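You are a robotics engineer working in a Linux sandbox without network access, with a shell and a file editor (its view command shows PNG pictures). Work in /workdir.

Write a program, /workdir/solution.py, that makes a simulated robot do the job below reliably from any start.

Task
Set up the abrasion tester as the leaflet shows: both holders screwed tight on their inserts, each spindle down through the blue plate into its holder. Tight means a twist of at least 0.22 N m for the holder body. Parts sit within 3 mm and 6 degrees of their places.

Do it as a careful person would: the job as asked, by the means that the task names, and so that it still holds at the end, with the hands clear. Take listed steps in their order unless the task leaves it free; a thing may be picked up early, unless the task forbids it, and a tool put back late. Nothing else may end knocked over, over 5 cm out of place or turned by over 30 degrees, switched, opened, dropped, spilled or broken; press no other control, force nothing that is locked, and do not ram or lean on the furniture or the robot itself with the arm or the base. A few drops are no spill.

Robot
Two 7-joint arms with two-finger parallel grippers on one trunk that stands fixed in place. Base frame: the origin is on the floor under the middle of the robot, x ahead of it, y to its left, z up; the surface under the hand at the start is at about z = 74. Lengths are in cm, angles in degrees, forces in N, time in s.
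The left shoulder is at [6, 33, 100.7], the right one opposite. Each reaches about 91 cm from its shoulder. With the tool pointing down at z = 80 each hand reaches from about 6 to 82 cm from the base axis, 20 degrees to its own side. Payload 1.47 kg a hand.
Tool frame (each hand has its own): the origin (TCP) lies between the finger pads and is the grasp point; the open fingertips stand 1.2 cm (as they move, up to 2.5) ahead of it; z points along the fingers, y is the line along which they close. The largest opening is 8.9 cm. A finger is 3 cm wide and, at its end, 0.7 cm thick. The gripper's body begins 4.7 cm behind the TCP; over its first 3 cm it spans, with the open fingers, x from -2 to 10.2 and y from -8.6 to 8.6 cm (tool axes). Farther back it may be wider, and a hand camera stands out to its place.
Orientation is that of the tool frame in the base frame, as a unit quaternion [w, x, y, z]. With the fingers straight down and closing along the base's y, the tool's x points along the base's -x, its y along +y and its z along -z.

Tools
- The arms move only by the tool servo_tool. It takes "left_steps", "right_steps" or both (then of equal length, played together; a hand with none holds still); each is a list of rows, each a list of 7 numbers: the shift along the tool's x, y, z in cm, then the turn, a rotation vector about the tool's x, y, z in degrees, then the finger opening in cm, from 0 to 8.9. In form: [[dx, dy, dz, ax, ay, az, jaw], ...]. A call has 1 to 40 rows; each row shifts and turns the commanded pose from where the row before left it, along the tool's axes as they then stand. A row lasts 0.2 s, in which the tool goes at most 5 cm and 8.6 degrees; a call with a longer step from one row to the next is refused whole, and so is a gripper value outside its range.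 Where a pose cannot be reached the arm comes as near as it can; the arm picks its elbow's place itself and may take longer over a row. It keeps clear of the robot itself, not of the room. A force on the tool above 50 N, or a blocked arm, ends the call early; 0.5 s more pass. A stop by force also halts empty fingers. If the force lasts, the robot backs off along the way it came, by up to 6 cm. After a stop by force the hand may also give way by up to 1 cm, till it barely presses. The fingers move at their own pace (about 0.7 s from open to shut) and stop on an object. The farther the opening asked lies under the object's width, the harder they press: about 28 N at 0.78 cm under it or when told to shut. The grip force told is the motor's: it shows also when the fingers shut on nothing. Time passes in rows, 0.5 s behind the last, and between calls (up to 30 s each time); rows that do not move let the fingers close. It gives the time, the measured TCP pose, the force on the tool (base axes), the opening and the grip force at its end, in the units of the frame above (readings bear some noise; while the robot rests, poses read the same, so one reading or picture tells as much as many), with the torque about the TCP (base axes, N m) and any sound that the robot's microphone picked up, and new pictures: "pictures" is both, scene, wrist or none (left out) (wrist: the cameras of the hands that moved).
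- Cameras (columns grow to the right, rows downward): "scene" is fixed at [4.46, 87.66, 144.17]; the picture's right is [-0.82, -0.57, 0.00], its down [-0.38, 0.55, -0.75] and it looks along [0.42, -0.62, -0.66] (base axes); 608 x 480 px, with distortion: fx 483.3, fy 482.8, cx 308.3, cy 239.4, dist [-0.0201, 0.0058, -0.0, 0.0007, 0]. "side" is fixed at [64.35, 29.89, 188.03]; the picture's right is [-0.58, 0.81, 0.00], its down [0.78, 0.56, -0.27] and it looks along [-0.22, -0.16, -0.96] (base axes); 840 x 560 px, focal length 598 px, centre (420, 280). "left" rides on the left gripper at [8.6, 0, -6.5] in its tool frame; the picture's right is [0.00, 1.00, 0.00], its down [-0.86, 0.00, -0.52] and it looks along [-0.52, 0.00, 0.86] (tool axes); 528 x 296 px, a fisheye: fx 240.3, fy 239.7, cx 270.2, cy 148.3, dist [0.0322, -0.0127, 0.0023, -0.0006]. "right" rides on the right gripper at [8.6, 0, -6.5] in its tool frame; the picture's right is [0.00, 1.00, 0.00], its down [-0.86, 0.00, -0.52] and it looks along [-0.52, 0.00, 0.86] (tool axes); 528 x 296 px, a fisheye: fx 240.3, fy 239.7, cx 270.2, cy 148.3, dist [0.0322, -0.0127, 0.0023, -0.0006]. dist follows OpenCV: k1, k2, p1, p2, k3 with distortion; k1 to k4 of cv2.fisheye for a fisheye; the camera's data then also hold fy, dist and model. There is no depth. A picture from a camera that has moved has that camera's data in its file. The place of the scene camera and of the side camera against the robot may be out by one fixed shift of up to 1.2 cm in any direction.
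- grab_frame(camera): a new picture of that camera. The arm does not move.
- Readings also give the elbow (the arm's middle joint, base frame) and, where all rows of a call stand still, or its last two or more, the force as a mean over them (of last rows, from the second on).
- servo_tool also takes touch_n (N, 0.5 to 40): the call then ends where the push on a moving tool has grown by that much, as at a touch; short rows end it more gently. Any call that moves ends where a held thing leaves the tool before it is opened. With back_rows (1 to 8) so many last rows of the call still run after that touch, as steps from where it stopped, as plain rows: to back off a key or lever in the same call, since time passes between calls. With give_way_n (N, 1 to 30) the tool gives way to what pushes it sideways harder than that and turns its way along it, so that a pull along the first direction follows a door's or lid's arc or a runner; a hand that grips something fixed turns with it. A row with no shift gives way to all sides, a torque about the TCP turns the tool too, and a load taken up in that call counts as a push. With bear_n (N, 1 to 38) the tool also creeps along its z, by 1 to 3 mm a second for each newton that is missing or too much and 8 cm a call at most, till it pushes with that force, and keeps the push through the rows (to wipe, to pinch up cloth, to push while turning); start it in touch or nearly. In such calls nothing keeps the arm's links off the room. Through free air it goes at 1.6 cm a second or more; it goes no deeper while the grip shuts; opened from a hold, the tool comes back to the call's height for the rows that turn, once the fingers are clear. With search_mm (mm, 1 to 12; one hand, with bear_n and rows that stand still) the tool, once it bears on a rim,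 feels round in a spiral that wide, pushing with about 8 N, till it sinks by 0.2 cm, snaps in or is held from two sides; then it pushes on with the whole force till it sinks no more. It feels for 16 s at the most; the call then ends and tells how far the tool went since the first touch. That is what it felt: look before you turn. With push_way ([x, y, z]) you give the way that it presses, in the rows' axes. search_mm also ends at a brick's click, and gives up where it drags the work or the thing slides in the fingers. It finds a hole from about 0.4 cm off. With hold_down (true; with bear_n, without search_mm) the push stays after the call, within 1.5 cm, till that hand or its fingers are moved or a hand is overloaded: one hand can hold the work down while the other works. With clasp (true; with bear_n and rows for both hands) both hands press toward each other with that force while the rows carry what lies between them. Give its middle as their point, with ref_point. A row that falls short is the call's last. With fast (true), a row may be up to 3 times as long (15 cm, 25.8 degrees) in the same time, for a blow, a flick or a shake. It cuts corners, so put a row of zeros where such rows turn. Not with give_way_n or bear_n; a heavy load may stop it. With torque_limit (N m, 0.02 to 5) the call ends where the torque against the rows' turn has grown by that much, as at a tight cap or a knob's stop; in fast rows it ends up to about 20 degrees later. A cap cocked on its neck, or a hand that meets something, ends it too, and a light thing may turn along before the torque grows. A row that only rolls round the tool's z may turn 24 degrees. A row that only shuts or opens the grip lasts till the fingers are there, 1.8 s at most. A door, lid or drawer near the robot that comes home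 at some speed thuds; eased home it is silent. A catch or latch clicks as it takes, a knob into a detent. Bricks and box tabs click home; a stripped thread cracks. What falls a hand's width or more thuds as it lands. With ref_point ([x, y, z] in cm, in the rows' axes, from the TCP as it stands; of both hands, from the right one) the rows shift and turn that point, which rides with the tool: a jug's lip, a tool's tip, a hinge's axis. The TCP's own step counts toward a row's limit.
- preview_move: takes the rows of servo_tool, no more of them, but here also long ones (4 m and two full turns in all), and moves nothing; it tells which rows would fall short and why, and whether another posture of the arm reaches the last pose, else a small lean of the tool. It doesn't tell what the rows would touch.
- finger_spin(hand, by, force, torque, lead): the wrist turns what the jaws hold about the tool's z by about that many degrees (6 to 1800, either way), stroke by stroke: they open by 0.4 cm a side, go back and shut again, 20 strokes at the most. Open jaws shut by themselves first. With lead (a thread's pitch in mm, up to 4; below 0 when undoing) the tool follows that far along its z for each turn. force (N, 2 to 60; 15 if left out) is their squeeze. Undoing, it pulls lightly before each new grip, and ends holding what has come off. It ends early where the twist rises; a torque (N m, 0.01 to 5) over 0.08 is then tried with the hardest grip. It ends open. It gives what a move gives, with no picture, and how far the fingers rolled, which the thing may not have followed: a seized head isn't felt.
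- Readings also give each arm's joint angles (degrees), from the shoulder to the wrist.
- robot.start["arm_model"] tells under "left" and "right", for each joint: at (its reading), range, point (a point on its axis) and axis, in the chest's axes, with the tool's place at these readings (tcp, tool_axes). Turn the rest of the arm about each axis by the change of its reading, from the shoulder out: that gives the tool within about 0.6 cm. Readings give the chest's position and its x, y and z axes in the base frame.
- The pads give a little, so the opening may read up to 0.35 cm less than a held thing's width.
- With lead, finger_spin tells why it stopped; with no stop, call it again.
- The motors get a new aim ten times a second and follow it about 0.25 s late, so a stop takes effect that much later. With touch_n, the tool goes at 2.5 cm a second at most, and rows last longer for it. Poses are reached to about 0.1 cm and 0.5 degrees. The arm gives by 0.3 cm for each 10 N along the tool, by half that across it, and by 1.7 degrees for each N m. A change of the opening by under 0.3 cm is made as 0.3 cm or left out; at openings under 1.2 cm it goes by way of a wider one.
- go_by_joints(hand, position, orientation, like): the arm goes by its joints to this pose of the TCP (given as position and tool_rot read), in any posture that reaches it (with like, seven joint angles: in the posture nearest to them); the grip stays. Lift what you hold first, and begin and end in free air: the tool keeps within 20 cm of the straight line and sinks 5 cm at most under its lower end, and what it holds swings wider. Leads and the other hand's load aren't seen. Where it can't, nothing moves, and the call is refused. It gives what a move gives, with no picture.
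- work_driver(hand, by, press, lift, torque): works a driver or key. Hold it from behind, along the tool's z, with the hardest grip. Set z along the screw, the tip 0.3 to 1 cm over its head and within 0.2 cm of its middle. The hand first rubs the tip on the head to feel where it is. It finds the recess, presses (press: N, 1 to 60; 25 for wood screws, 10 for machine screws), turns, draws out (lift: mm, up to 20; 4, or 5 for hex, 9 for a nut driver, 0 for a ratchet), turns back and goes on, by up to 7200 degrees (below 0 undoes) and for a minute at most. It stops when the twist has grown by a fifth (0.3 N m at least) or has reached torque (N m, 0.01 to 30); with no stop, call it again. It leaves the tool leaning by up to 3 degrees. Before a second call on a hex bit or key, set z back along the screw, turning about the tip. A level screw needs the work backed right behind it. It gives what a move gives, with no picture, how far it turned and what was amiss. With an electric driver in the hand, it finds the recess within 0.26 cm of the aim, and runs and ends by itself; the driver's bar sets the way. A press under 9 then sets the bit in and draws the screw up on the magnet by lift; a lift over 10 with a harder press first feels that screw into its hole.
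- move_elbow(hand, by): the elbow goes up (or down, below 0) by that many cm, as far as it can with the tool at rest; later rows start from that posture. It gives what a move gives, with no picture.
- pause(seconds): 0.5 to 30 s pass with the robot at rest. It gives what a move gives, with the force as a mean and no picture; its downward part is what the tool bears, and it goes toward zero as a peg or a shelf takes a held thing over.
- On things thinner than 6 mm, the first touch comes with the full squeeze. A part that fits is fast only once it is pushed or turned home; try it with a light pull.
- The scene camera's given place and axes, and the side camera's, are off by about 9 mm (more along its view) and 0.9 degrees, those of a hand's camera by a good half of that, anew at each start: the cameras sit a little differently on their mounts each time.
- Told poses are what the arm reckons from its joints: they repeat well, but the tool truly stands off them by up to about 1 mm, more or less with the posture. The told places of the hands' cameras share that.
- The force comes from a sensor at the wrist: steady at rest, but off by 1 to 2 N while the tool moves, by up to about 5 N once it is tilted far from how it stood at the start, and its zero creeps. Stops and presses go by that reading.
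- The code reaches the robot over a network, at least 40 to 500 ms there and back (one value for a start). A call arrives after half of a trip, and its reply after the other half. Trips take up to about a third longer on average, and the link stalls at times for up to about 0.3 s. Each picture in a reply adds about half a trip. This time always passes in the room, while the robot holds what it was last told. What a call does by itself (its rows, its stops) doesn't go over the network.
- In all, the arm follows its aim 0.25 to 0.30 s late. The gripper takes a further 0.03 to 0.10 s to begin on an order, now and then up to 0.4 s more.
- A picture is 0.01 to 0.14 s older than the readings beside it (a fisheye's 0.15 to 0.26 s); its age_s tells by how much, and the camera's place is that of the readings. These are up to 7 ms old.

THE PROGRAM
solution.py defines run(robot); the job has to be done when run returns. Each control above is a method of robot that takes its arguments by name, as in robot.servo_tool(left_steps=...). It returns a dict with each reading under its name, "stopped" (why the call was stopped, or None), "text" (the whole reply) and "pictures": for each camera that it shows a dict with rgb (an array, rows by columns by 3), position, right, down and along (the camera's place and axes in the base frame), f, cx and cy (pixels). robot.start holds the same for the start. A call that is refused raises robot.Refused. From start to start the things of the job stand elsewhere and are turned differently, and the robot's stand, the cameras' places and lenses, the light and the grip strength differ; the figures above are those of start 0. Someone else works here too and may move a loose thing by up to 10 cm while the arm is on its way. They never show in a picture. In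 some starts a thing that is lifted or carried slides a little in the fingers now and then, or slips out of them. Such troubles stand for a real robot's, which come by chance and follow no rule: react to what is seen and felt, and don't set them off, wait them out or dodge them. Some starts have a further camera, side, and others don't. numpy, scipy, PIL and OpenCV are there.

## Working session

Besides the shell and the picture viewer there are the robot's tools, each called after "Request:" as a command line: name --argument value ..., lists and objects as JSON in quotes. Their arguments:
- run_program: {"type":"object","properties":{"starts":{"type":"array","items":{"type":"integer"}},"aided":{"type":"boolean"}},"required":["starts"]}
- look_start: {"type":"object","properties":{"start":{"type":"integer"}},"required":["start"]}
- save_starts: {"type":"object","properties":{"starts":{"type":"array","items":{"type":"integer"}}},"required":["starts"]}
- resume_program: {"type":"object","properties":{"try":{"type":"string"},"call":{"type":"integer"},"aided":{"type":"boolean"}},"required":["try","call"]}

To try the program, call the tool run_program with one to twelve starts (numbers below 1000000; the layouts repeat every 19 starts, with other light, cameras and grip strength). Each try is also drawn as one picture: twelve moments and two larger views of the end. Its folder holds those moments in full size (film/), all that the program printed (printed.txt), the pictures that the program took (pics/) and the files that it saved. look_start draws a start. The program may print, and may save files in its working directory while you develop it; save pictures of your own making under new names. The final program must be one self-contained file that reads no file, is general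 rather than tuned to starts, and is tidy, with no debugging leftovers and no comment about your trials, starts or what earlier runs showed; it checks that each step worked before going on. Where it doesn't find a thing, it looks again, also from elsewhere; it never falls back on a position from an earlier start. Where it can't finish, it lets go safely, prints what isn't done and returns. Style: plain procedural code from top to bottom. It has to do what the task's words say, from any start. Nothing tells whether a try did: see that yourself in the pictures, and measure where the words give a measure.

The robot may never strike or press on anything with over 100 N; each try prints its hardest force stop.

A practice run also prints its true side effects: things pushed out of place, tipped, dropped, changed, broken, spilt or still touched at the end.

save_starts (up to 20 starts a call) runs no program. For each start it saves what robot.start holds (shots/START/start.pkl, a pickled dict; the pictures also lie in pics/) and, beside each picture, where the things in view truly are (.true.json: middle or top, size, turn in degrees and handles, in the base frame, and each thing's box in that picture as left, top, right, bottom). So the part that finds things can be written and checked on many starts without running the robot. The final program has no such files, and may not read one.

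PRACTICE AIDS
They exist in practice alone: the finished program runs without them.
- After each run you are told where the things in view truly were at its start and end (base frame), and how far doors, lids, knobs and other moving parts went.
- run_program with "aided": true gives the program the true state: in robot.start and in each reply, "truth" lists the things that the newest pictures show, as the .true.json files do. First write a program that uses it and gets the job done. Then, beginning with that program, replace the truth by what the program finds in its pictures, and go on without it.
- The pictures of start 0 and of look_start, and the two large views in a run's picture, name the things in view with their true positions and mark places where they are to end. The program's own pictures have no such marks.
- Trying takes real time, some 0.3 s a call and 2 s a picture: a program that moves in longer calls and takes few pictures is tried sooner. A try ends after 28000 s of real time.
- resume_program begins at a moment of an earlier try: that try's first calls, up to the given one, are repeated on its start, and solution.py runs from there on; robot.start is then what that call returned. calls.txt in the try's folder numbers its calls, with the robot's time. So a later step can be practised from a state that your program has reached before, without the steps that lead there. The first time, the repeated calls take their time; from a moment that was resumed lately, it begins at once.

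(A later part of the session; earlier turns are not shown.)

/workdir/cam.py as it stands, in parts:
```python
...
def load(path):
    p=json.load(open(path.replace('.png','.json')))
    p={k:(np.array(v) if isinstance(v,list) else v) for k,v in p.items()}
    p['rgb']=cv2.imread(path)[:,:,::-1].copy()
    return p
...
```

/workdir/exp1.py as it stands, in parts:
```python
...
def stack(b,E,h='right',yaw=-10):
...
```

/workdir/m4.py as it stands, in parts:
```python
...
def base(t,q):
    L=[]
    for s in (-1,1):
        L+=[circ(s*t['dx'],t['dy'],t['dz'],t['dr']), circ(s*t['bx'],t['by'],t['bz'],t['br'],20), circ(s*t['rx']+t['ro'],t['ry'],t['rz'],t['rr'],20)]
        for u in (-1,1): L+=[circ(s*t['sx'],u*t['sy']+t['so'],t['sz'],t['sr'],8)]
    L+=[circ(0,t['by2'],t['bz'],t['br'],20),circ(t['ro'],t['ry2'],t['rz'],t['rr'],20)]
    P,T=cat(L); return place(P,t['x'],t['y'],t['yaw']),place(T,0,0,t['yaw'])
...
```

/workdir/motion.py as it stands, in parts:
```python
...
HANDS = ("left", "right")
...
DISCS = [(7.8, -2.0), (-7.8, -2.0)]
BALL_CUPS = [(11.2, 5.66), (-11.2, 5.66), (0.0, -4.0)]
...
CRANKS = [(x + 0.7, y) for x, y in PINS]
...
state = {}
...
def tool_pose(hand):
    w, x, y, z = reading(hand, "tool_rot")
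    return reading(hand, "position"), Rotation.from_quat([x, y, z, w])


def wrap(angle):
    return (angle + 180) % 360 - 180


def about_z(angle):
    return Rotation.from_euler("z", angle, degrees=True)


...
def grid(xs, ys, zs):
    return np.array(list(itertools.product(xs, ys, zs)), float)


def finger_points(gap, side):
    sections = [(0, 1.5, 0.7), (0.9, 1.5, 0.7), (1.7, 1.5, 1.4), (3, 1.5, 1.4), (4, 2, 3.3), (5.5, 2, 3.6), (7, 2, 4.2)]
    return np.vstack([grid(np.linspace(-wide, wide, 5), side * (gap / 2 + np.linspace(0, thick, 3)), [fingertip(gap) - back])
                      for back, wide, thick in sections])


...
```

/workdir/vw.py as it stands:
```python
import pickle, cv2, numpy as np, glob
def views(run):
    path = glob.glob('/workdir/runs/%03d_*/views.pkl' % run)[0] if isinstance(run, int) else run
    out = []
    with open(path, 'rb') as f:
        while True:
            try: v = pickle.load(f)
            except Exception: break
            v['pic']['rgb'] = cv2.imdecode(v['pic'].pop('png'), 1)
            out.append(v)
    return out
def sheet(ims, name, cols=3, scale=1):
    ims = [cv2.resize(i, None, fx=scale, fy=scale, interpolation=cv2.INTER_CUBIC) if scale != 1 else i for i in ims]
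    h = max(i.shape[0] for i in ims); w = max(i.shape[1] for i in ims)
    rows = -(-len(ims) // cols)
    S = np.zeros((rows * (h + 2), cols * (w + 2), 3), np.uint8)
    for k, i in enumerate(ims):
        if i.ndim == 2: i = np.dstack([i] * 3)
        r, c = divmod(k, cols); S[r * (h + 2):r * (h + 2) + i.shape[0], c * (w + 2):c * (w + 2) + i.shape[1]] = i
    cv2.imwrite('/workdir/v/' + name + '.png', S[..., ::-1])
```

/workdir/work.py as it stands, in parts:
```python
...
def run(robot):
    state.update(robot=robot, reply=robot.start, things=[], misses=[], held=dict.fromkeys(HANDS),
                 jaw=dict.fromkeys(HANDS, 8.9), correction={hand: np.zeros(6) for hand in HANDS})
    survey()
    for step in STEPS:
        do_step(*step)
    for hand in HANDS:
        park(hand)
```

```bash
cd /workdir && cat > vision.py <<'EOF'


# ---------------------------------------------------------------- cameras

def camera_of(view, correction=None):
    """Place and axes of a hand camera, corrected for how it sits on its mount."""
    correction = state["correction"][view["hand"]] if correction is None else correction
    axes = np.array([view["right"], view["down"], view["along"]])
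    return view["position"] + correction[:3] @ axes, Rotation.from_rotvec(correction[3:], degrees=True).as_matrix() @ axes


def project(view, points, correction=None):
    place, axes = camera_of(view, correction)
    x, y, z = np.moveaxis((points - place) @ axes.T, -1, 0)
    aside = np.hypot(x, y) + 1e-9
    angle = np.minimum(np.arctan2(aside, z), 1.5)
    scale = angle * np.polyval([*view["dist"][::-1], 1], angle ** 2) / aside
    return np.stack([view["cx"] + view["f"] * scale * x, view["cy"] + view["fy"] * scale * y], -1)


def sample(image, pixels):
    flat = pixels.reshape(-1, pixels.shape[-2], 2).astype(np.float32)
    return cv2.remap(image, flat, None, cv2.INTER_LINEAR).reshape(pixels.shape[:-1] + image.shape[2:])


def clear_pixels(view):
    """1 where the picture shows the room, 0 on the fingers and outside the lens's circle."""
    height, width = view["rgb"].shape[:2]
    clear = np.zeros((height, width), np.float32)
    cv2.circle(clear, (round(view["cx"]), round(view["cy"])), round(1.03 * view["f"]), 1, -1)
    position, rotation = view["tool"]
    for side in (1, -1):
        pixels = project(view, rotation.apply(finger_points(view["gap"], side)) + position)
        cv2.fillConvexPoly(clear, cv2.convexHull(pixels.round().astype(np.int32)), 0)
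    margin = 9 if state["correction"][view["hand"]].any() else 41
    return cv2.erode(clear, np.ones((margin, margin)))


def ramp(value, zero, one):
    return np.clip((value - zero) / (one - zero), 0, 1)


def tints(view):
    """Red and blue against green, and brightness, as logarithms."""
    red, green, blue = cv2.split(np.log(cv2.GaussianBlur(view["rgb"].astype(np.float32), (0, 0), 0.7) + 8))
    return np.dstack([red - green, blue - green, green])


def bench_tint(views):
    pixels = np.vstack([tints(view).reshape(-1, 3) for view in views])
    pixels = pixels[(pixels[:, 1] < 0.25) & (pixels[:, 2] > 4.2)]
    return np.median(pixels[pixels[:, 0] < np.percentile(pixels[:, 0], 20) + 0.1], axis=0)


def colours(view):
    """How much each pixel is of each colour, judged against the bench's teal in the same camera."""
    warm, blue, light = cv2.split(tints(view) - state["bench tint"][view["hand"]])
    teal = ramp(np.hypot(warm, blue), 0.24, 0.08)
    grey = ramp(warm, 0.08, 0.24) * ramp(warm, 0.7, 0.55) * ramp(abs(blue), 0.42, 0.3)
    detail = abs(cv2.GaussianBlur(light, (0, 0), 0.7) - cv2.GaussianBlur(light, (0, 0), 2.5))
    busy = ramp(cv2.GaussianBlur(detail, (0, 0), 1.5), 0.012, 0.05)
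    return dict(teal=teal, grey=grey, other=1 - teal, busy=busy, calm=1 - busy,
                red=ramp(warm, 0.6, 0.95) * ramp(blue, -0.45, -0.25), brass=ramp(blue, -0.25, -0.5),
                blue=ramp(blue, 0.2, 0.4) * ramp(warm, 0.3, 0.15), white=grey * ramp(light, -0.3, 0),
                cloth=grey * ramp(blue, -0.12, -0.2), dark=grey * ramp(light, -0.3, -0.55))


# ---------------------------------------------------------------- finding things by their colours

def patch(colour, height, outer, inner=0.0, x=0.0, y=0.0, half_x=0.0, half_y=0.0):
    """A level area of one colour: all points between two distances from a rectangle."""
    return colour, height, outer, inner, x, y, half_x, half_y


LOOKS = {
    "base": [patch("white", 3.4, 0.1, half_x=15, half_y=8.5), patch("teal", 0, 3.5, 1.5, half_x=15.8, half_y=9.3)]
    + [patch("cloth", 4.8, 4.5, x=x, y=y) for x, y in DISCS] + [patch("red", 9.0, 1.5, x=x, y=y) for x, y in CRANKS],
    "leaflet": [patch("white", 1.5, 0.1, x=1.8, half_x=1.2, half_y=20.5), patch("teal", 0, 0.1, x=-1.5, half_x=1.2, half_y=21),
                patch("white", 9, 0.1, x=5.5, half_x=2, half_y=20)]
    + [patch("teal", 0, 1, x=1.5, y=y) for y in (-22.5, 22.5)],
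    "stand": [patch("dark", 0.6, 0.1, half_x=10.8, half_y=2.4), patch("teal", 0, 1.5, 0.4, half_x=11.2, half_y=2.8)],
    "plate": [patch("blue", 0.4, 0.1, y=0.8, half_x=9.8, half_y=5.4), patch("teal", 0, 0.5, y=7.6, half_x=12)]
    + [patch("brass", 2.2, 1.1, x=x, y=-2.9) for x in (-7.8, 7.8)] + [patch("blue", 0.4, 1.3, x=x, y=5) for x in (-11.3, 11.3)],
    "ring": [patch("other", 1.2, 6.0, 5.3), patch("teal", 0, 4.4), patch("teal", 0, 7.5, 6.8)],
    "weight": [patch("red", 2.7, 2.4, 1.9), patch("red", 2.7, 1.9, 0.8), patch("teal", 0, 4.6, 3.8)],
    "cup": [patch("red", 0.5, 1.5), patch("grey", 1.4, 2.4, 2.1)],
    "body": [patch("brass", 1.2, 2.1, 1.2), patch("brass", 3.0, 1.0), patch("teal", 0, 4, 3.2)],
    "insert": [patch("white", 0.4, 1.8), patch("teal", 0, 3.0, 2.3)],
    "ball": [patch("busy", 1.2, 0.8), patch("other", 1.2, 0.8), patch("calm", 0.3, 2.6, 2.0)],
}


def seen_from_above(views, ground, colour, height):
    """A map of one colour at one height; steep and near views count most."""
    total, weights = 0, 1e-4
    points = ground + [0, 0, height]
    for view in views:
        pixels = project(view, points)
        away = camera_of(view)[0] - points
        distance = np.linalg.norm(away, axis=-1)
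        weight = sample(view["clear"], pixels) * np.maximum(away[..., 2] / distance, 0) ** 5 * (30 / distance) ** 2
        total, weights = total + weight * sample(view["colours"][colour], pixels), weights + weight
    return (total / weights).astype(np.float32)


def match(views, kind, centre, half_size, step, yaws=(0,)):
    """How well each place around the centre looks like that kind of thing, and at which yaw."""
    margin = max(outer + np.hypot(abs(x) + hx, abs(y) + hy) for _, _, outer, _, x, y, hx, hy in LOOKS[kind])
    axes = [np.arange(-round(half / step), round(half / step) + 1) * step for half in (*np.add(half_size, margin), margin)]
    ground = grid(axes[0], axes[1], [0]).reshape(len(axes[0]), -1, 3) + centre
    window = grid(axes[2], axes[2], [0])
    maps = {key: seen_from_above(views, ground, *key) for key in {look[:2] for look in LOOKS[kind]}}
    scores = np.ones((len(yaws), *ground.shape[:2]), np.float32)
    for score, yaw in zip(scores, yaws):
        own = about_z(-yaw).apply(window)[:, :2]
        for colour, height, outer, inner, x, y, half_x, half_y in LOOKS[kind]:
            distance = np.linalg.norm(np.maximum(abs(own - [x, y]) - [half_x, half_y], 0), axis=1)
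            kernel = ramp(distance - outer, step / 2, -step / 2) * (ramp(distance - inner, -step / 2, step / 2) if inner else 1)
            kernel = (kernel / kernel.sum()).reshape(len(axes[2]), -1)
            score *= np.maximum(cv2.filter2D(maps[colour, height], -1, kernel), 0.01) ** (1 / len(LOOKS[kind]))
    inside = (slice(len(axes[2]) // 2, -(len(axes[2]) // 2)),) * 2
    return ground[inside], scores.max(0)[inside], np.array(yaws, float)[scores.argmax(0)][inside]
EOF
cat > dev.py <<'EOF'
from vw import *
import itertools, time
from scipy.spatial.transform import Rotation
exec(open('/workdir/motion.py').read() + open('/workdir/vision.py').read())
NAMES = {'clamp ring': 'ring', 'specimen cup': 'cup', 'pressing insert': 'insert', 'holder body': 'body', 'steel ball': 'ball',
         'guide plate': 'plate', 'spindle': 'spindle', 'loading weight': 'weight', 'abrasion tester base': 'base', 'spindle stand': 'stand', 'leaflet': 'leaflet'}
def conv(t):
    return dict(kind=NAMES[t['name']], at=np.array([*t['centre'][:2], t['foot_top_z'][0]], float), yaw=float(t['yaw']), tilt=t['tilt'], centre=np.array(t['centre']))
def mk(v):
    w = {k: (np.array(x) if isinstance(x, list) else x) for k, x in v['pic'].items()}
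    w.update({k: x for k, x in v.items() if k not in ('pic', 'truth')})
    w.update(tool=(v['pos'], Rotation.from_quat(v['quat'])), truth=[conv(t) for t in v['truth'] or []])
    return w
def open_run(f, n=None):
    V = [mk(v) for v in views(f)[:n]]
    state.update(correction={h: np.zeros(6) for h in HANDS}, things=[])
    state['bench tint'] = {h: bench_tint([v for v in V[:8] if v['hand'] == h]) for h in HANDS}
    return V
def prep(V):
    for v in V: v['clear'] = clear_pixels(v); v['colours'] = colours(v)
FS = sorted(glob.glob('/workdir/runs/02[234]*/views.pkl'))
EOF
cat > t1.py <<'EOF'
from dev import *
for f in FS:
    V=open_run(f,22); prep(V[:8]); t0=time.time()
    out=[]
    for kind,yaws in (('base',np.arange(0,360,4)),('leaflet',np.arange(-30,31,2)),('plate',np.arange(0,360,4)),('stand',np.arange(0,180,3))):
        g,s,y=match(V[:8],kind,[55,15,74],(45,70),0.7,yaws)
        i=np.unravel_index(s.argmax(),s.shape)
        s2=np.where(np.linalg.norm(g-g[i],axis=-1)>8,s,0).max()
        T=[t for t in V[0]['truth'] if t['kind']==kind]
        out.append('%s %.2f/%.2f '%(kind,s[i],s2)+(str((g[i]-T[0]['at'])[:2].round(1))+' %.0f'%wrap(y[i]-T[0]['yaw']) if T else str(g[i][:2].round(1))+' %.0f'%y[i]))
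    print(f[18:25],'%.1f'%(time.time()-t0),' | '.join(out))
EOF
python t1.py
```

```text
start8/ 6.4 base 0.71/0.26 [ 0.1 -0.5] -2 | leaflet 0.85/0.80 [32.6  9.4] -4 | plate 0.78/0.20 [-0.2 -0.3] 1 | stand 0.95/0.72 [ 58.5 -19.3] 90
start19 7.1 base 0.76/0.24 [0.3 0. ] 0 | leaflet 0.82/0.77 [77.4 12.2] 10 | plate 0.80/0.21 [0.  0.1] 0 | stand 0.96/0.73 [ 69.  -13.7] 90
start20 6.4 base 0.67/0.17 [-0.1  0. ] -1 | leaflet 0.85/0.80 [80.9 19.2] -4 | plate 0.84/0.16 [0.4 0.2] 1 | stand 0.94/0.71 [72.5 -8.8] 90
start21 6.9 base 0.72/0.24 [-0.6 -0.6] 2 | leaflet 0.87/0.82 [33.3 28.3] 0 | plate 0.81/0.30 [-0.6  0.2] -1 | stand 0.91/0.69 [58.5 -4.6] 90
start22 6.4 base 0.64/0.17 [ 0.4 -0.7] 0 | leaflet 0.86/0.83 [46.6 12.9] 4 | plate 0.78/0.26 [0.  0.8] 1 | stand 0.96/0.73 [ 73.2 -22.1] 84
start23 6.3 base 0.62/0.20 [-0.1  0. ] -2 | leaflet 0.85/0.83 [43.1 25.5] 2 | plate 0.82/0.22 [-0.6 -0.5] 1 | stand 0.94/0.72 [76.7 -9.5] 90
start24 6.9 base 0.65/0.17 [ 0.1 -0.7] 3 | leaflet 0.86/0.85 [45.2 12.2] 4 | plate 0.81/0.24 [ 0.6 -0.3] -1 | stand 0.90/0.71 [ 60.6 -19.3] 96
start25 6.5 base 0.71/0.18 [ 0.1 -0.3] -3 | leaflet 0.87/0.82 [35.4 25.5] 4 | plate 0.84/0.30 [0.5 0. ] -1 | stand 0.91/0.67 [55.7 -6.7] 87
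start26 7.3 base 0.70/0.21 [-0.4 -0.5] -3 | leaflet 0.80/0.72 [72.5 12.2] 4 | plate 0.84/0.27 [-0.2  0.1] 0 | stand 0.89/0.69 [ 64.1 -13.7] 81
start28 6.6 base 0.68/0.18 [-0.2  0.2] 0 | leaflet 0.83/0.78 [62.  27.6] 6 | plate 0.83/0.30 [ 0.1 -0.2] -1 | stand 0.95/0.72 [52.9 -4.6] 90
start29 6.6 base 0.63/0.27 [-0.1  0.1] -2 | leaflet 0.87/0.86 [43.8 15. ] 0 | plate 0.78/0.29 [0.  0.6] 1 | stand 0.94/0.72 [69.  -9.5] 90
start30 6.6 base 0.68/0.19 [ 1.  -0.5] -3 | leaflet 0.86/0.84 [34.  19.2] -4 | plate 0.79/0.26 [ 0.5 -1.1] -2 | stand 0.93/0.73 [59.2 -8.8] 90
start31 6.0 base 0.69/0.21 [ 0.5 -0.1] 2 | leaflet 0.86/0.86 [82.3 22. ] -4 | plate 0.81/0.17 [0.8 0.4] 0 | stand 0.97/0.74 [75.3 -2.5] 90
start32 6.4 base 0.71/0.19 [0.7 0.1] 2 | leaflet 0.82/0.80 [66.9 26.9] -6 | plate 0.78/0.16 [0.5 0.2] -1 | stand 0.90/0.67 [59.2 -4.6] 90
start33 6.4 base 0.65/0.17 [0.1 0.7] 0 | leaflet 0.79/0.76 [69.7  6.6] 4 | plate 0.80/0.29 [0.4 0.3] 0 | stand 0.94/0.71 [ 63.4 -20. ] 87
start34 6.3 base 0.68/0.17 [-0.2  0.2] -2 | leaflet 0.82/0.80 [65.5 13.6] 4 | plate 0.81/0.25 [0.1 0.3] 2 | stand 0.91/0.71 [ 56.4 -10.2] 84
start35 6.1 base 0.58/0.16 [-0.3 -0.5] 2 | leaflet 0.87/0.80 [39.6 17.8] 0 | plate 0.74/0.28 [-0.3  0.2] 0 | stand 0.90/0.71 [ 63.4 -13.7] 90
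start36 6.4 base 0.67/0.26 [-0.4  0.3] -2 | leaflet 0.85/0.80 [37.5 13.6] 6 | plate 0.78/0.26 [-0.4 -0.3] 1 | stand 0.92/0.71 [ 63.4 -16.5] 90
start37 6.6 base 0.69/0.18 [-0.4  0.4] -3 | leaflet 0.82/0.80 [68.3 31.1] -14 | plate 0.79/0.16 [-0.4  0.8] 2 | stand 0.90/0.69 [56.4 -8.1] 90
```

```bash
cd /workdir && cat >> vision.py <<'EOF'


# ---------------------------------------------------------------- measuring things by their edges

def circle(radius, height, x=0.0, y=0.0, middle=0.0, span=360.0):
    """Points along an arc, each with a second point a little farther on."""
    count = int(np.clip(radius * 14, 8, 56) * span / 360) + 1
    angles = np.radians(middle + span * ((np.arange(count) + 0.5) / count - 0.5))[:, None] + [0, 0.01]
    return np.stack([x + radius * np.cos(angles), y + radius * np.sin(angles), np.full_like(angles, height)], -1)


def line(start, end, count):
    steps = (np.arange(count)[:, None, None] + [[0.5], [0.51]]) / count
    return np.array(start) + steps * np.subtract(end, start)


BASE_EDGES = np.vstack([circle(4.95, 4.8, x, y) for x, y in DISCS] + [circle(1.25, 8.4, x, y) for x, y in BALL_CUPS]
                       + [circle(1.48, 9.05, x, y) for x, y in CRANKS]
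                       + [circle(0.27, 3.4, x, y) for x in (-14.77, 14.77) for y in (-8.28, 8.28)])


def pixels_and_normals(view, edges, correction=None):
    pixels = project(view, edges, correction)
    along = pixels[..., 1, :] - pixels[..., 0, :]
    along /= np.linalg.norm(along, axis=-1, keepdims=True) + 1e-9
    return pixels[..., 0, :], along[..., ::-1] * [-1, 1]


def nearest_edges(view, edges, reach, correction):
    """For each point of the model, the strongest step in colour across it within reach (pixels)."""
    pixels, normals = pixels_and_normals(view, edges, correction)
    across = np.arange(-reach - 2, reach + 2.01, 0.25)
    lanes = pixels[:, None] + across[:, None] * normals[:, None]
    profile = sum(sample(view["rgb"].astype(np.float32), lanes + k * normals[:, None, ::-1] * [1, -1]) for k in (-1, 0, 1)) / 3
    steps = 4 * np.linalg.norm(gaussian_filter1d(profile, 2.5, axis=1, order=1), axis=2)
    best = 8 + np.argmax((steps * np.exp(-0.35 * (across / reach) ** 2))[:, 8:-8], axis=1)
    before, peak, after = (steps[np.arange(len(best)), best + k] for k in (-1, 0, 1))
    found = (peak >= np.maximum(before, after)) & (peak > 3) & (sample(view["clear"], pixels) > 0.9)
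    offsets = across[best] + 0.125 * (before - after) / np.minimum(before - 2 * peak + after, -1e-6)
    return pixels + offsets[:, None] * normals, normals, found


def fit_edges(views, model, start, spread, reaches):
    """Adjusts the values until model(values, view), edges and a camera correction, lies on the pictures' edges.

    Returns the values and the share of the visible edge points that lie within a pixel of an edge."""
    values = np.array(start, float)
    for reach in reaches:
        targets = [nearest_edges(view, edges, reach, correction) for view in views for edges, correction in [model(values, view)]]

        def misses(trial):
            return np.concatenate([np.sum((project(view, edges[:, 0], correction) - pixels) * normals, axis=1)[found]
                                   for view, (pixels, normals, found) in zip(views, targets)
                                   for edges, correction in [model(trial, view)]] + [0.3 * (trial - start) / spread])

        result = least_squares(misses, values, loss="cauchy", f_scale=max(0.3, reach / 5), max_nfev=12)
        values = result.x
    visible = sum(np.sum(sample(view["clear"], project(view, edges[:, 0], correction)) > 0.9)
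                  for view in views for edges, correction in [model(values, view)])
    return values, np.sum(abs(result.fun[:-len(values)]) < 1) / max(visible, 20)


def calibrate(views, base):
    """Finds the base's exact place together with how each camera sits on its mount."""
    def model(values, view):
        edges = about_z(values[3]).apply(BASE_EDGES.reshape(-1, 3)).reshape(-1, 2, 3) + values[:3]
        return edges, values[4:10] if view["hand"] == "left" else values[10:]

    start = np.r_[base["at"], base["yaw"], state["correction"]["left"], state["correction"]["right"]]
    spread = np.r_[1, 1, 0.1, 3, np.ones(12)]
    values, share = fit_edges(views, model, start, spread, (16, 12, 8, 5, 3, 2, 1.5))
    base.update(at=values[:3], yaw=values[3])
    state["correction"] = dict(left=values[4:10], right=values[10:])
    return share
EOF
cat > t2.py <<'EOF'
from dev import *
import sys
np.set_printoptions(precision=2,suppress=True,linewidth=200)
C={}
for f in FS:
    V=open_run(f,22); prep(V); t0=time.time()
    g,s,y=match(V[:8],'base',[55,15,74],(30,30),0.7,np.arange(0,360,4))
    i=np.unravel_index(s.argmax(),s.shape); base=dict(at=g[i],yaw=y[i])
    t1=time.time()
    share=calibrate(V,base)
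    T=[t for t in V[0]['truth'] if t['kind']=='base'][0]
    print(f[18:25],'%.1f %.1f'%(t1-t0,time.time()-t1),'%.2f'%share,base['at']-T['at'],'%.1f'%wrap(base['yaw']-T['yaw']),state['correction']['left'],state['correction']['right'],flush=True)
    C[f]=(base,dict(state['correction']))
pickle.dump(C,open('cal.pkl','wb'))
EOF
python t2.py
```

```text
start8/ 1.6 2.9 0.48 [-0.06  0.   -0.09] -0.2 [-0.41  0.17  1.13 -0.45 -0.07 -0.01] [-0.2  -0.27  0.53  0.06  0.25 -0.3 ]
start19 1.5 2.7 0.50 [-0.06  0.05 -0.  ] 0.2 [ 0.14  0.04  0.52  0.09 -0.4  -0.54] [0.37 0.19 0.1  0.18 0.37 0.08]
start20 1.4 2.5 0.52 [ 0.01 -0.01 -0.01] 0.0 [ 0.39  0.51  0.45 -0.48  0.43 -0.04] [-0.15 -0.45  0.51 -0.65 -0.49 -0.57]
start21 1.7 2.4 0.52 [ 0.01 -0.12 -0.16] 0.4 [-0.   -0.18  0.46 -0.39  0.11 -0.27] [-0.21  0.1  -0.34  0.06 -0.32 -0.21]
start22 1.4 2.8 0.46 [-0.03 -0.   -0.14] -0.1 [ 0.07 -0.05  0.79 -0.12 -0.83 -0.57] [-0.28  0.26 -0.09  0.21  0.58 -0.15]
start23 1.5 2.6 0.46 [-0.02 -0.04 -0.2 ] 0.0 [-0.16 -0.4   0.06 -0.31  0.18  0.03] [0.06 0.02 0.49 0.   0.01 0.37]
start24 1.7 3.0 0.55 [-0.03 -0.08 -0.14] 0.2 [-0.24  0.5   0.59 -0.08  0.03 -0.62] [ 0.17  0.13 -1.04  0.35  0.11  0.26]
start25 1.4 2.8 0.43 [ 0.02 -0.06 -0.21] -0.4 [-0.14  0.3   0.28  0.16  0.11  0.27] [-0.31  0.13 -0.02 -0.94 -0.37  0.01]
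start26 1.7 3.0 0.50 [ 0.04 -0.13 -0.24] -0.3 [-0.07 -0.13 -0.04  0.19 -0.69  0.25] [-0.04 -0.5   0.38 -0.24  0.59  0.23]
start28 1.6 2.5 0.52 [ 0.02 -0.11 -0.2 ] -0.2 [-0.15  0.09  0.22 -0.67 -0.38  0.36] [ 0.38  0.37  0.26  0.1  -0.16  0.43]
start29 1.5 2.4 0.53 [-0.03 -0.01 -0.04] 0.1 [ 0.17  0.28 -0.41  0.03 -0.5  -0.17] [ 0.09  0.35 -0.51  0.18  0.14 -0.25]
start30 1.5 2.8 0.47 [-0.01 -0.02  0.12] -0.2 [-0.46  0.62  0.17 -0.01  0.5   0.01] [-0.31  0.59 -0.05  0.02 -0.57 -0.02]
start31 1.6 2.9 0.44 [-0.01  0.08  0.01] 0.2 [0.24 0.15 0.04 0.48 0.04 0.96] [-0.26  0.27  0.13 -0.32 -0.22  0.26]
start32 1.5 3.1 0.49 [0.   0.12 0.01] 0.6 [-0.15  0.56 -0.14  0.34 -0.59  0.44] [-0.43  0.25  0.77  0.18 -0.08  0.3 ]
start33 1.5 3.1 0.43 [-0.04  0.07  0.03] -0.2 [ 0.36  0.56 -0.48 -0.41  0.21  0.13] [ 0.16 -0.09  0.08 -0.04 -0.17 -0.27]
start34 1.5 2.6 0.55 [ 0.08 -0.09 -0.21] -0.3 [ 0.11  0.19  0.2  -0.3   0.1   0.28] [ 0.85 -0.06  0.89 -0.2   0.03 -0.43]
start35 1.5 2.4 0.59 [ 0.   -0.04 -0.06] 0.3 [ 0.26 -0.4  -1.18 -0.04 -0.11  0.09] [-0.2   0.41 -1.24 -0.04 -0.02 -0.18]
start36 1.4 2.6 0.52 [ 0.06 -0.03 -0.04] -0.3 [-0.18 -0.49  0.48 -0.08  0.39  0.16] [ 0.37 -0.02 -0.28 -0.51 -0.66  0.34]
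start37 1.5 2.8 0.47 [-0.05 -0.04 -0.21] -0.3 [-0.1  -0.37  0.38  0.45 -0.94  0.07] [-0.27 -0.15  0.87  0.17  0.65 -0.21]
```

```bash
cd /workdir && cat >> dev.py <<'EOF'
def overlay(v, edges, sc=3, pad=15, reach=2, box=None):
    im = cv2.resize(v['rgb'], None, fx=sc, fy=sc, interpolation=cv2.INTER_CUBIC)
    uv = project(v, edges[:, 0]); u = (uv + .5) * sc - .5
    px, n, ok = nearest_edges(v, edges, reach, None)
    for a, b, o in zip(u, (px + .5) * sc - .5, ok):
        cv2.circle(im, tuple(np.round(a).astype(int)), 1, (0, 255, 0) if o else (255, 0, 255), -1)
    if box: 
        c = u.mean(0); lo = np.clip(c - box * sc, 0, None).astype(int); hi = (c + box * sc).astype(int)
    else: lo = np.clip(u.min(0) - pad * sc, 0, None).astype(int); hi = (u.max(0) + pad * sc).astype(int)
    return im[lo[1]:hi[1], lo[0]:hi[0]]
def put(edges, t): return about_z(t['yaw']).apply(edges.reshape(-1, 3)).reshape(-1, 2, 3) + t['at']
EOF
cat > t3.py <<'EOF'
from dev import *
C=pickle.load(open('cal.pkl','rb'))
f=FS[7]; V=open_run(f,22); base,state['correction']=C[f]; prep(V)
sheet([overlay(V[i],put(BASE_EDGES,base)) for i in (8,9,16,19)],'a',cols=2)
EOF
python t3.py
```

```text
(no output)
```

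View /workdir/v/a.png

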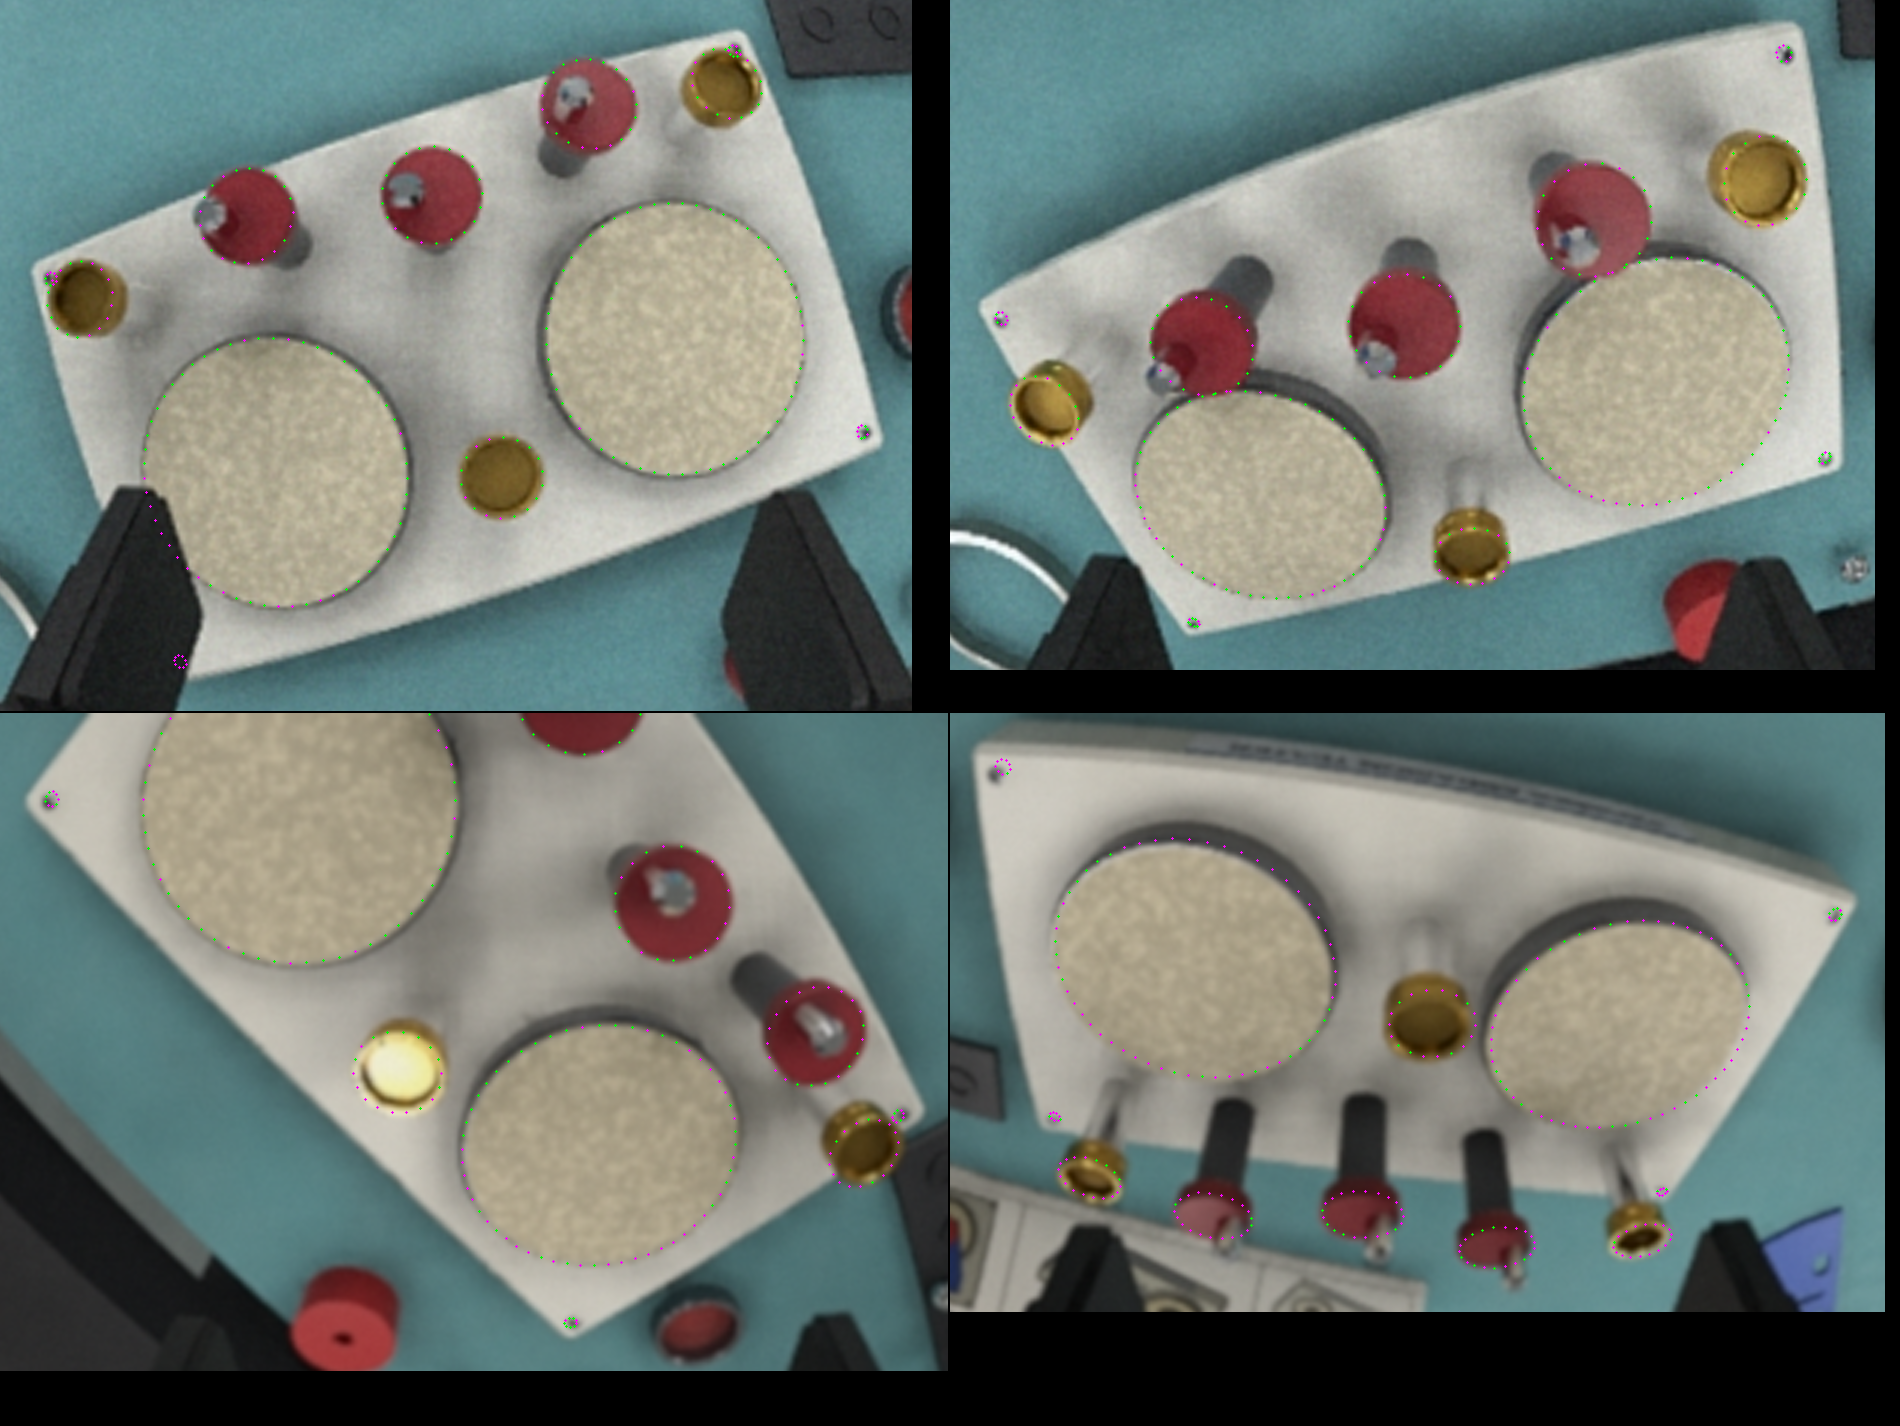

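```bash
cd /workdir && cat > t4.py <<'EOF'
from dev import *
np.set_printoptions(precision=3,suppress=True,linewidth=220)
C=pickle.load(open('cal.pkl','rb'))
def drum(r,z0,z1,x,y,eye):
    d=np.degrees(np.arctan2(eye[1]-y,eye[0]-x))
    return [circle(r,z1,x,y,d+180,170),circle(r,z0,x,y,d,170)]
names='dr dz dy bx by by2 br bz0 bz1 cx cy cy2 co cr cz0 cz1 sx sy sz sr hx hy hz ho'.split()
P0=np.array([4.95,4.8,-2,11.2,5.66,-4,1.25,7.4,8.4,5.5,6,4.7,.7,1.48,8.45,9.05,14.77,8.28,3.45,.27,15.8,9.3,3.3,0])
def edges(P,eye,vis):
    t=dict(zip(names,P)); L=[circle(4.95,t['dz'],0,t['dy'])*[t['dr']/4.95,1,1] for s in (1,-1)]
    L=[]
    def c(r,r0,z,x,y,m=0,s=360):
        e=circle(r0,z,0,0,m,s); e[...,:2]*=r/r0; return e+[x,y,0]
    def dr(r,r0,z0,z1,x,y):
        d=np.degrees(np.arctan2(eye[1]-y,eye[0]-x)); return [c(r,r0,z1,x,y,d+180,170),c(r,r0,z0,x,y,d,170)]
    for s in (1,-1): L+=[c(t['dr'],4.95,t['dz'],7.8*s,t['dy'])]
    for x,y in ((t['bx'],t['by']),(-t['bx'],t['by']),(0,t['by2'])): L+=dr(t['br'],1.25,t['bz0'],t['bz1'],x,y)
    for x,y in ((t['cx'],t['cy']),(-t['cx'],t['cy']),(0,t['cy2'])): L+=dr(t['cr'],1.48,t['cz0'],t['cz1'],x+t['co'],y)
    for s in (1,-1):
        for u in (1,-1): L+=[c(t['sr'],.27,t['sz'],s*t['sx'],u*t['sy']+t['ho'])]
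    hx,hy,hz,o=t['hx'],t['hy'],t['hz'],t['ho']
    S=[line([-14,hy+o,hz],[14,hy+o,hz],24),line([-14,-hy+o,hz],[14,-hy+o,hz],24),line([hx,-8,hz],[hx,8,hz],14),line([-hx,-8,hz],[-hx,8,hz],14)]
    L+=[s for s,k in zip(S,vis) if k]
    return np.vstack(L)
D=[]
for f in FS[::2]:
    V=open_run(f,22); base,state['correction']=C[f]
    for v in V[8:]:
        v['clear']=clear_pixels(v); v['base']=base; v['c']=state['correction'][v['hand']].copy(); v['c0']=v['c'].copy(); v['f_']=f
        e=v['eye']=about_z(-base['yaw']).apply(camera_of(v)[0]-base['at']); v['vis']=[e[1]<7,e[1]>-7,e[0]<14,e[0]>-14]; D.append(v)
P=P0.copy()
for it,reach in enumerate((4,3,2.5,2,2,2)):
    A=np.zeros((len(P),)*2); b=np.zeros(len(P)); R=[]
    for v in D:
        E=put(edges(P,v['eye'],v['vis']),v['base'])
        v['c'],sh=fit_edges([v],lambda x,_:(E,x),v['c'],np.ones(6)*5,(reach,))
        px,n,ok=nearest_edges(v,E,reach,v['c'])
        res=lambda P,c:np.sum((project(v,put(edges(P,v['eye'],v['vis']),v['base'])[:,0],c)-px)*n,1)[ok]
        r=res(P,v['c']); w=1/(1+(r/.4)**2)
        J=np.array([(res(P+1e-3*e,v['c'])-r)/1e-3 for e in np.eye(len(P))]).T; K=np.array([(res(P,v['c']+1e-3*e)-r)/1e-3 for e in np.eye(6)]).T
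        J=J-K@np.linalg.solve(K.T@(w[:,None]*K),K.T@(w[:,None]*J))
        A+=J.T@(w[:,None]*J); b+=J.T@(w*r); R.append((np.median(abs(r)),sh))
    pr=np.ones(len(P))*10; pr[names.index('dz')]=pr[names.index('dy')]=1e9
    P-=1.5*np.linalg.solve(A+np.diag(pr),b)
    print(np.mean(R,0),{k:round(float(x),3) for k,x in zip(names,P)},flush=True)
for v in D[:28]: print(v['f_'][18:25],v['hand'],v['c'],v['eye'].round())
EOF
python t4.py
```

```text
[0.316 0.674] {'dr': 4.948, 'dz': 4.8, 'dy': -2.0, 'bx': 11.191, 'by': 5.691, 'by2': -4.008, 'br': 1.268, 'bz0': 7.298, 'bz1': 8.307, 'cx': 5.491, 'cy': 5.993, 'cy2': 4.695, 'co': 0.706, 'cr': 1.463, 'cz0': 8.314, 'cz1': 9.135, 'sx': 14.795, 'sy': 8.296, 'sz': 3.479, 'sr': 0.29, 'hx': 15.788, 'hy': 9.296, 'hz': 3.167, 'ho': 0.018}
[0.185 0.75 ] {'dr': 4.949, 'dz': 4.8, 'dy': -2.0, 'bx': 11.193, 'by': 5.697, 'by2': -4.005, 'br': 1.275, 'bz0': 7.305, 'bz1': 8.286, 'cx': 5.491, 'cy': 5.992, 'cy2': 4.694, 'co': 0.703, 'cr': 1.463, 'cz0': 8.302, 'cz1': 9.133, 'sx': 14.803, 'sy': 8.302, 'sz': 3.479, 'sr': 0.293, 'hx': 15.802, 'hy': 9.307, 'hz': 3.152, 'ho': 0.019}
[0.17  0.737] {'dr': 4.949, 'dz': 4.8, 'dy': -2.0, 'bx': 11.194, 'by': 5.698, 'by2': -4.002, 'br': 1.277, 'bz0': 7.309, 'bz1': 8.293, 'cx': 5.491, 'cy': 5.992, 'cy2': 4.694, 'co': 0.703, 'cr': 1.464, 'cz0': 8.304, 'cz1': 9.133, 'sx': 14.803, 'sy': 8.301, 'sz': 3.48, 'sr': 0.295, 'hx': 15.803, 'hy': 9.307, 'hz': 3.155, 'ho': 0.018}
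[0.151 0.708] {'dr': 4.947, 'dz': 4.8, 'dy': -2.0, 'bx': 11.195, 'by': 5.699, 'by2': -4.001, 'br': 1.277, 'bz0': 7.317, 'bz1': 8.329, 'cx': 5.491, 'cy': 5.993, 'cy2': 4.694, 'co': 0.703, 'cr': 1.465, 'cz0': 8.311, 'cz1': 9.14, 'sx': 14.803, 'sy': 8.3, 'sz': 3.486, 'sr': 0.3, 'hx': 15.806, 'hy': 9.309, 'hz': 3.16, 'ho': 0.015}
[0.144 0.708] {'dr': 4.946, 'dz': 4.8, 'dy': -2.0, 'bx': 11.195, 'by': 5.7, 'by2': -4.0, 'br': 1.274, 'bz0': 7.313, 'bz1': 8.374, 'cx': 5.492, 'cy': 5.995, 'cy2': 4.696, 'co': 0.702, 'cr': 1.465, 'cz0': 8.313, 'cz1': 9.142, 'sx': 14.805, 'sy': 8.301, 'sz': 3.486, 'sr': 0.302, 'hx': 15.805, 'hy': 9.309, 'hz': 3.167, 'ho': 0.012}
[0.139 0.71 ] {'dr': 4.946, 'dz': 4.8, 'dy': -2.0, 'bx': 11.194, 'by': 5.701, 'by2': -3.999, 'br': 1.271, 'bz0': 7.31, 'bz1': 8.401, 'cx': 5.493, 'cy': 5.996, 'cy2': 4.696, 'co': 0.702, 'cr': 1.465, 'cz0': 8.313, 'cz1': 9.142, 'sx': 14.804, 'sy': 8.302, 'sz': 3.488, 'sr': 0.303, 'hx': 15.805, 'hy': 9.308, 'hz': 3.169, 'ho': 0.011}
start8/ left [-0.388  0.146  1.02  -0.312 -0.147  0.022] [-0.  0. 29.]
start8/ left [-0.39   0.172  1.071 -0.357 -0.08   0.01 ] [ 5. 11. 26.]
start8/ left [-0.471  0.181  1.013 -0.306  0.033  0.033] [-6.  6. 27.]
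start8/ left [-0.52   0.163  0.997 -0.343  0.009  0.051] [-14.  -5.  31.]
start8/ left [-0.588  0.173  1.    -0.368 -0.157  0.001] [-15.  -6.  24.]
start8/ left [-0.354  0.143  1.024 -0.432  0.044  0.069] [ 8. -2. 28.]
start8/ left [-0.386  0.02   0.994 -0.261  0.192  0.115] [  3. -11.  26.]
start8/ right [-0.123 -0.236  0.437 -0.086  0.378 -0.327] [-1. -0. 30.]
start8/ right [-0.119 -0.134  0.439 -0.241  0.434 -0.345] [-10.   8.  26.]
start8/ right [-0.159 -0.202  0.483 -0.022  0.263 -0.365] [-7. -5. 28.]
start8/ right [-0.057 -0.108  0.47  -0.107  0.505 -0.316] [  3. -15.  31.]
start8/ right [-0.127 -0.104  0.546 -0.138  0.387 -0.243] [  3. -17.  24.]
start8/ right [-0.251 -0.193  0.49  -0.087  0.265 -0.346] [ 3.  8. 28.]
start8/ right [-0.197 -0.085  0.514 -0.283  0.43  -0.283] [12.  0. 26.]
start20 left [ 0.321  0.508  0.369 -0.452  0.302 -0.083] [ 0.  0. 30.]
start20 left [ 0.316  0.552  0.398 -0.528  0.257 -0.09 ] [-12.   2.  26.]
start20 left [ 0.343  0.524  0.406 -0.486  0.333 -0.104] [-3. -7. 28.]
start20 left [ 0.436  0.559  0.362 -0.478  0.455 -0.113] [ 10. -11.  32.]
start20 left [ 0.451  0.571  0.4   -0.499  0.544 -0.087] [ 11. -12.  24.]
start20 left [ 0.405  0.479  0.408 -0.313  0.429 -0.07 ] [-1.  8. 28.]
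start20 left [ 0.4    0.53   0.385 -0.449  0.428 -0.039] [10.  6. 26.]
start20 right [-0.194 -0.529  0.369 -0.398 -0.625 -0.688] [-0. -1. 30.]
start20 right [-0.16  -0.48   0.335 -0.348 -0.56  -0.575] [ 4.  5. 26.]
start20 right [-0.131 -0.509  0.269 -0.468 -0.192 -0.668] [15.  4. 28.]
start20 right [-0.032 -0.414  0.254 -0.698 -0.202 -0.498] [23. 11. 31.]
start20 right [-0.16  -0.477  0.317 -0.61  -0.406 -0.581] [21.  7. 24.]
start20 right [-0.076 -0.414  0.316 -0.592 -0.637 -0.697] [ 2. 15. 28.]
start20 right [-0.098 -0.381  0.238 -0.9   -0.61  -0.699] [ 9. 21. 26.]
```

```bash
cd /workdir && python - <<'EOF'
s=open('vision.py').read()
a=s.index("BASE_EDGES = ")
b=s.index("def pixels_and_normals")
s=s[:a]+'''def drum(eye, radius, bottom, top, x=0.0, y=0.0):
    """The outline of an upright cylinder: the far half of its top and the near half of its bottom."""
    toward = np.degrees(np.arctan2(eye[1] - y, eye[0] - x))
    return np.vstack([circle(radius, top, x, y, toward + 180, 170), circle(radius, bottom, x, y, toward, 170)])


def edges_of(kind, eye):
    """The edges that a thing shows to an eye, both in the thing's own frame."""
    if kind == "base":
        sides = [line([-14, y, 3.17], [14, y, 3.17], 24) for y in (-9.3, 9.3) if eye[1] / y < 0.8]
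        ends = [line([x, -8, 3.17], [x, 8, 3.17], 14) for x in (-15.8, 15.8) if eye[0] / x < 0.9]
        return np.vstack(sides + ends + [circle(4.95, 4.8, x, y) for x, y in DISCS]
                         + [drum(eye, 1.27, 7.3, 8.4, x, y) for x, y in BALL_CUPS]
                         + [drum(eye, 1.47, 8.3, 9.15, x, y) for x, y in CRANKS]
                         + [circle(0.3, 3.5, x, y) for x in (-14.8, 14.8) for y in (-8.3, 8.3)])


def edges_in(view, thing):
    return edges_of(thing["kind"], about_z(-thing["yaw"]).apply(camera_of(view)[0] - thing["at"]))


'''+s[b:]
s=s.replace('''    def model(values, view):
        edges = about_z(values[3]).apply(BASE_EDGES.reshape(-1, 3)).reshape(-1, 2, 3) + values[:3]
        return edges, values[4:10] if view["hand"] == "left" else values[10:]
''','''    shapes = {id(view): edges_in(view, base) for view in views}

    def model(values, view):
        edges = shapes[id(view)] @ about_z(values[3]).as_matrix().T + values[:3]
        return edges, values[4:10] if view["hand"] == "left" else values[10:]
''')
s=s.replace("f_scale=max(0.3, reach / 5)","f_scale=max(0.5, reach / 4)").replace("(16, 12, 8, 5, 3, 2, 1.5)","(16, 12, 8, 5, 4, 3)")
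open('vision.py','w').write(s)
m=open('motion.py').read().replace("5.66","5.7"); open('motion.py','w').write(m)
EOF
python t2.py
```

```text
Traceback (most recent call last):
  File "/workdir/t2.py", line 10, in <module>
    share=calibrate(V,base)
  File "<string>", line 517, in calibrate
  File "<string>", line 471, in edges_in
KeyError: 'kind'
```

```bash
cd /workdir && sed -i "s/base=dict(at=g\[i\],yaw=y\[i\])/base=dict(kind='base',at=g[i],yaw=y[i])/" t2.py && python t2.py
```

```text
start8/ 1.7 3.1 0.70 [-0.03  0.02 -0.14] -0.2 [-0.45  0.12  1.07 -0.35 -0.05  0.06] [-0.19 -0.22  0.53 -0.07  0.29 -0.25]
start19 1.6 2.8 0.69 [-0.04  0.05 -0.04] 0.2 [ 0.19 -0.02  0.51  0.18 -0.31 -0.55] [0.39 0.21 0.08 0.16 0.41 0.09]
start20 1.6 2.9 0.70 [ 0.02  0.   -0.03] 0.0 [ 0.4   0.52  0.44 -0.48  0.44 -0.03] [-0.15 -0.46  0.49 -0.63 -0.5  -0.57]
start21 1.5 3.1 0.72 [ 0.01 -0.1  -0.15] 0.5 [ 0.02 -0.21  0.37 -0.29  0.19 -0.22] [-0.2   0.19 -0.38 -0.13 -0.31 -0.13]
start22 1.7 2.8 0.69 [-0.02  0.   -0.17] -0.1 [ 0.08 -0.08  0.72 -0.06 -0.79 -0.52] [-0.32  0.31 -0.13  0.12  0.45 -0.14]
start23 1.6 2.9 0.68 [-0.03 -0.05 -0.21] 0.0 [-0.18 -0.4   0.09 -0.31  0.13  0.05] [ 0.07  0.01  0.52  0.03 -0.01  0.38]
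start24 1.6 3.0 0.73 [-0.03 -0.07 -0.16] 0.3 [-0.24  0.48  0.51 -0.02  0.06 -0.57] [ 0.19  0.14 -1.07  0.35  0.12  0.25]
start25 1.7 2.9 0.65 [ 0.07 -0.08 -0.29] -0.4 [-0.12  0.26  0.32  0.18  0.15  0.25] [-0.24 -0.11  0.01 -0.48 -0.29 -0.2 ]
start26 1.7 2.9 0.68 [ 0.04 -0.13 -0.27] -0.4 [-0.02 -0.07 -0.06  0.03 -0.58  0.17] [-0.05 -0.5   0.31 -0.24  0.5   0.21]
start28 1.7 3.1 0.72 [ 0.02 -0.11 -0.18] -0.2 [-0.15  0.13  0.15 -0.72 -0.37  0.38] [ 0.38  0.41  0.27  0.02 -0.17  0.46]
start29 1.6 2.8 0.72 [-0.02 -0.01 -0.08] 0.1 [ 0.18  0.23 -0.44  0.13 -0.49 -0.13] [ 0.06  0.33 -0.56  0.2   0.08 -0.23]
start30 1.5 3.0 0.68 [ 0.01 -0.01  0.05] -0.2 [-0.39  0.55  0.18  0.15  0.62  0.08] [-0.31  0.52 -0.07  0.18 -0.56 -0.03]
start31 1.6 3.0 0.63 [ 0.    0.07 -0.04] 0.3 [0.24 0.14 0.08 0.46 0.02 0.99] [-0.22  0.29  0.19 -0.34 -0.15  0.19]
start32 1.5 2.8 0.69 [ 0.    0.12 -0.01] 0.6 [-0.17  0.54 -0.14  0.38 -0.63  0.43] [-0.44  0.34  0.79  0.01 -0.11  0.33]
start33 1.7 2.8 0.63 [-0.05  0.07  0.05] -0.2 [ 0.37  0.51 -0.54 -0.29  0.23  0.14] [ 0.1   0.02 -0.05 -0.19 -0.25 -0.27]
start34 1.4 2.7 0.74 [ 0.07 -0.08 -0.23] -0.3 [ 0.19  0.22  0.14 -0.32  0.26  0.29] [ 0.82 -0.06  0.88 -0.2  -0.03 -0.41]
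start35 1.6 2.8 0.75 [ 0.01 -0.03 -0.12] 0.3 [ 0.26 -0.4  -1.18 -0.05 -0.11  0.08] [-0.18  0.33 -1.26  0.14  0.01 -0.19]
start36 1.7 2.9 0.73 [ 0.06 -0.03 -0.06] -0.3 [-0.15 -0.5   0.44 -0.04  0.42  0.15] [ 0.38 -0.09 -0.31 -0.34 -0.65  0.35]
start37 1.5 3.2 0.67 [-0.07 -0.06 -0.19] -0.3 [-0.12 -0.32  0.39  0.36 -0.96  0.04] [-0.33 -0.09  0.76  0.15  0.53 -0.29]
```

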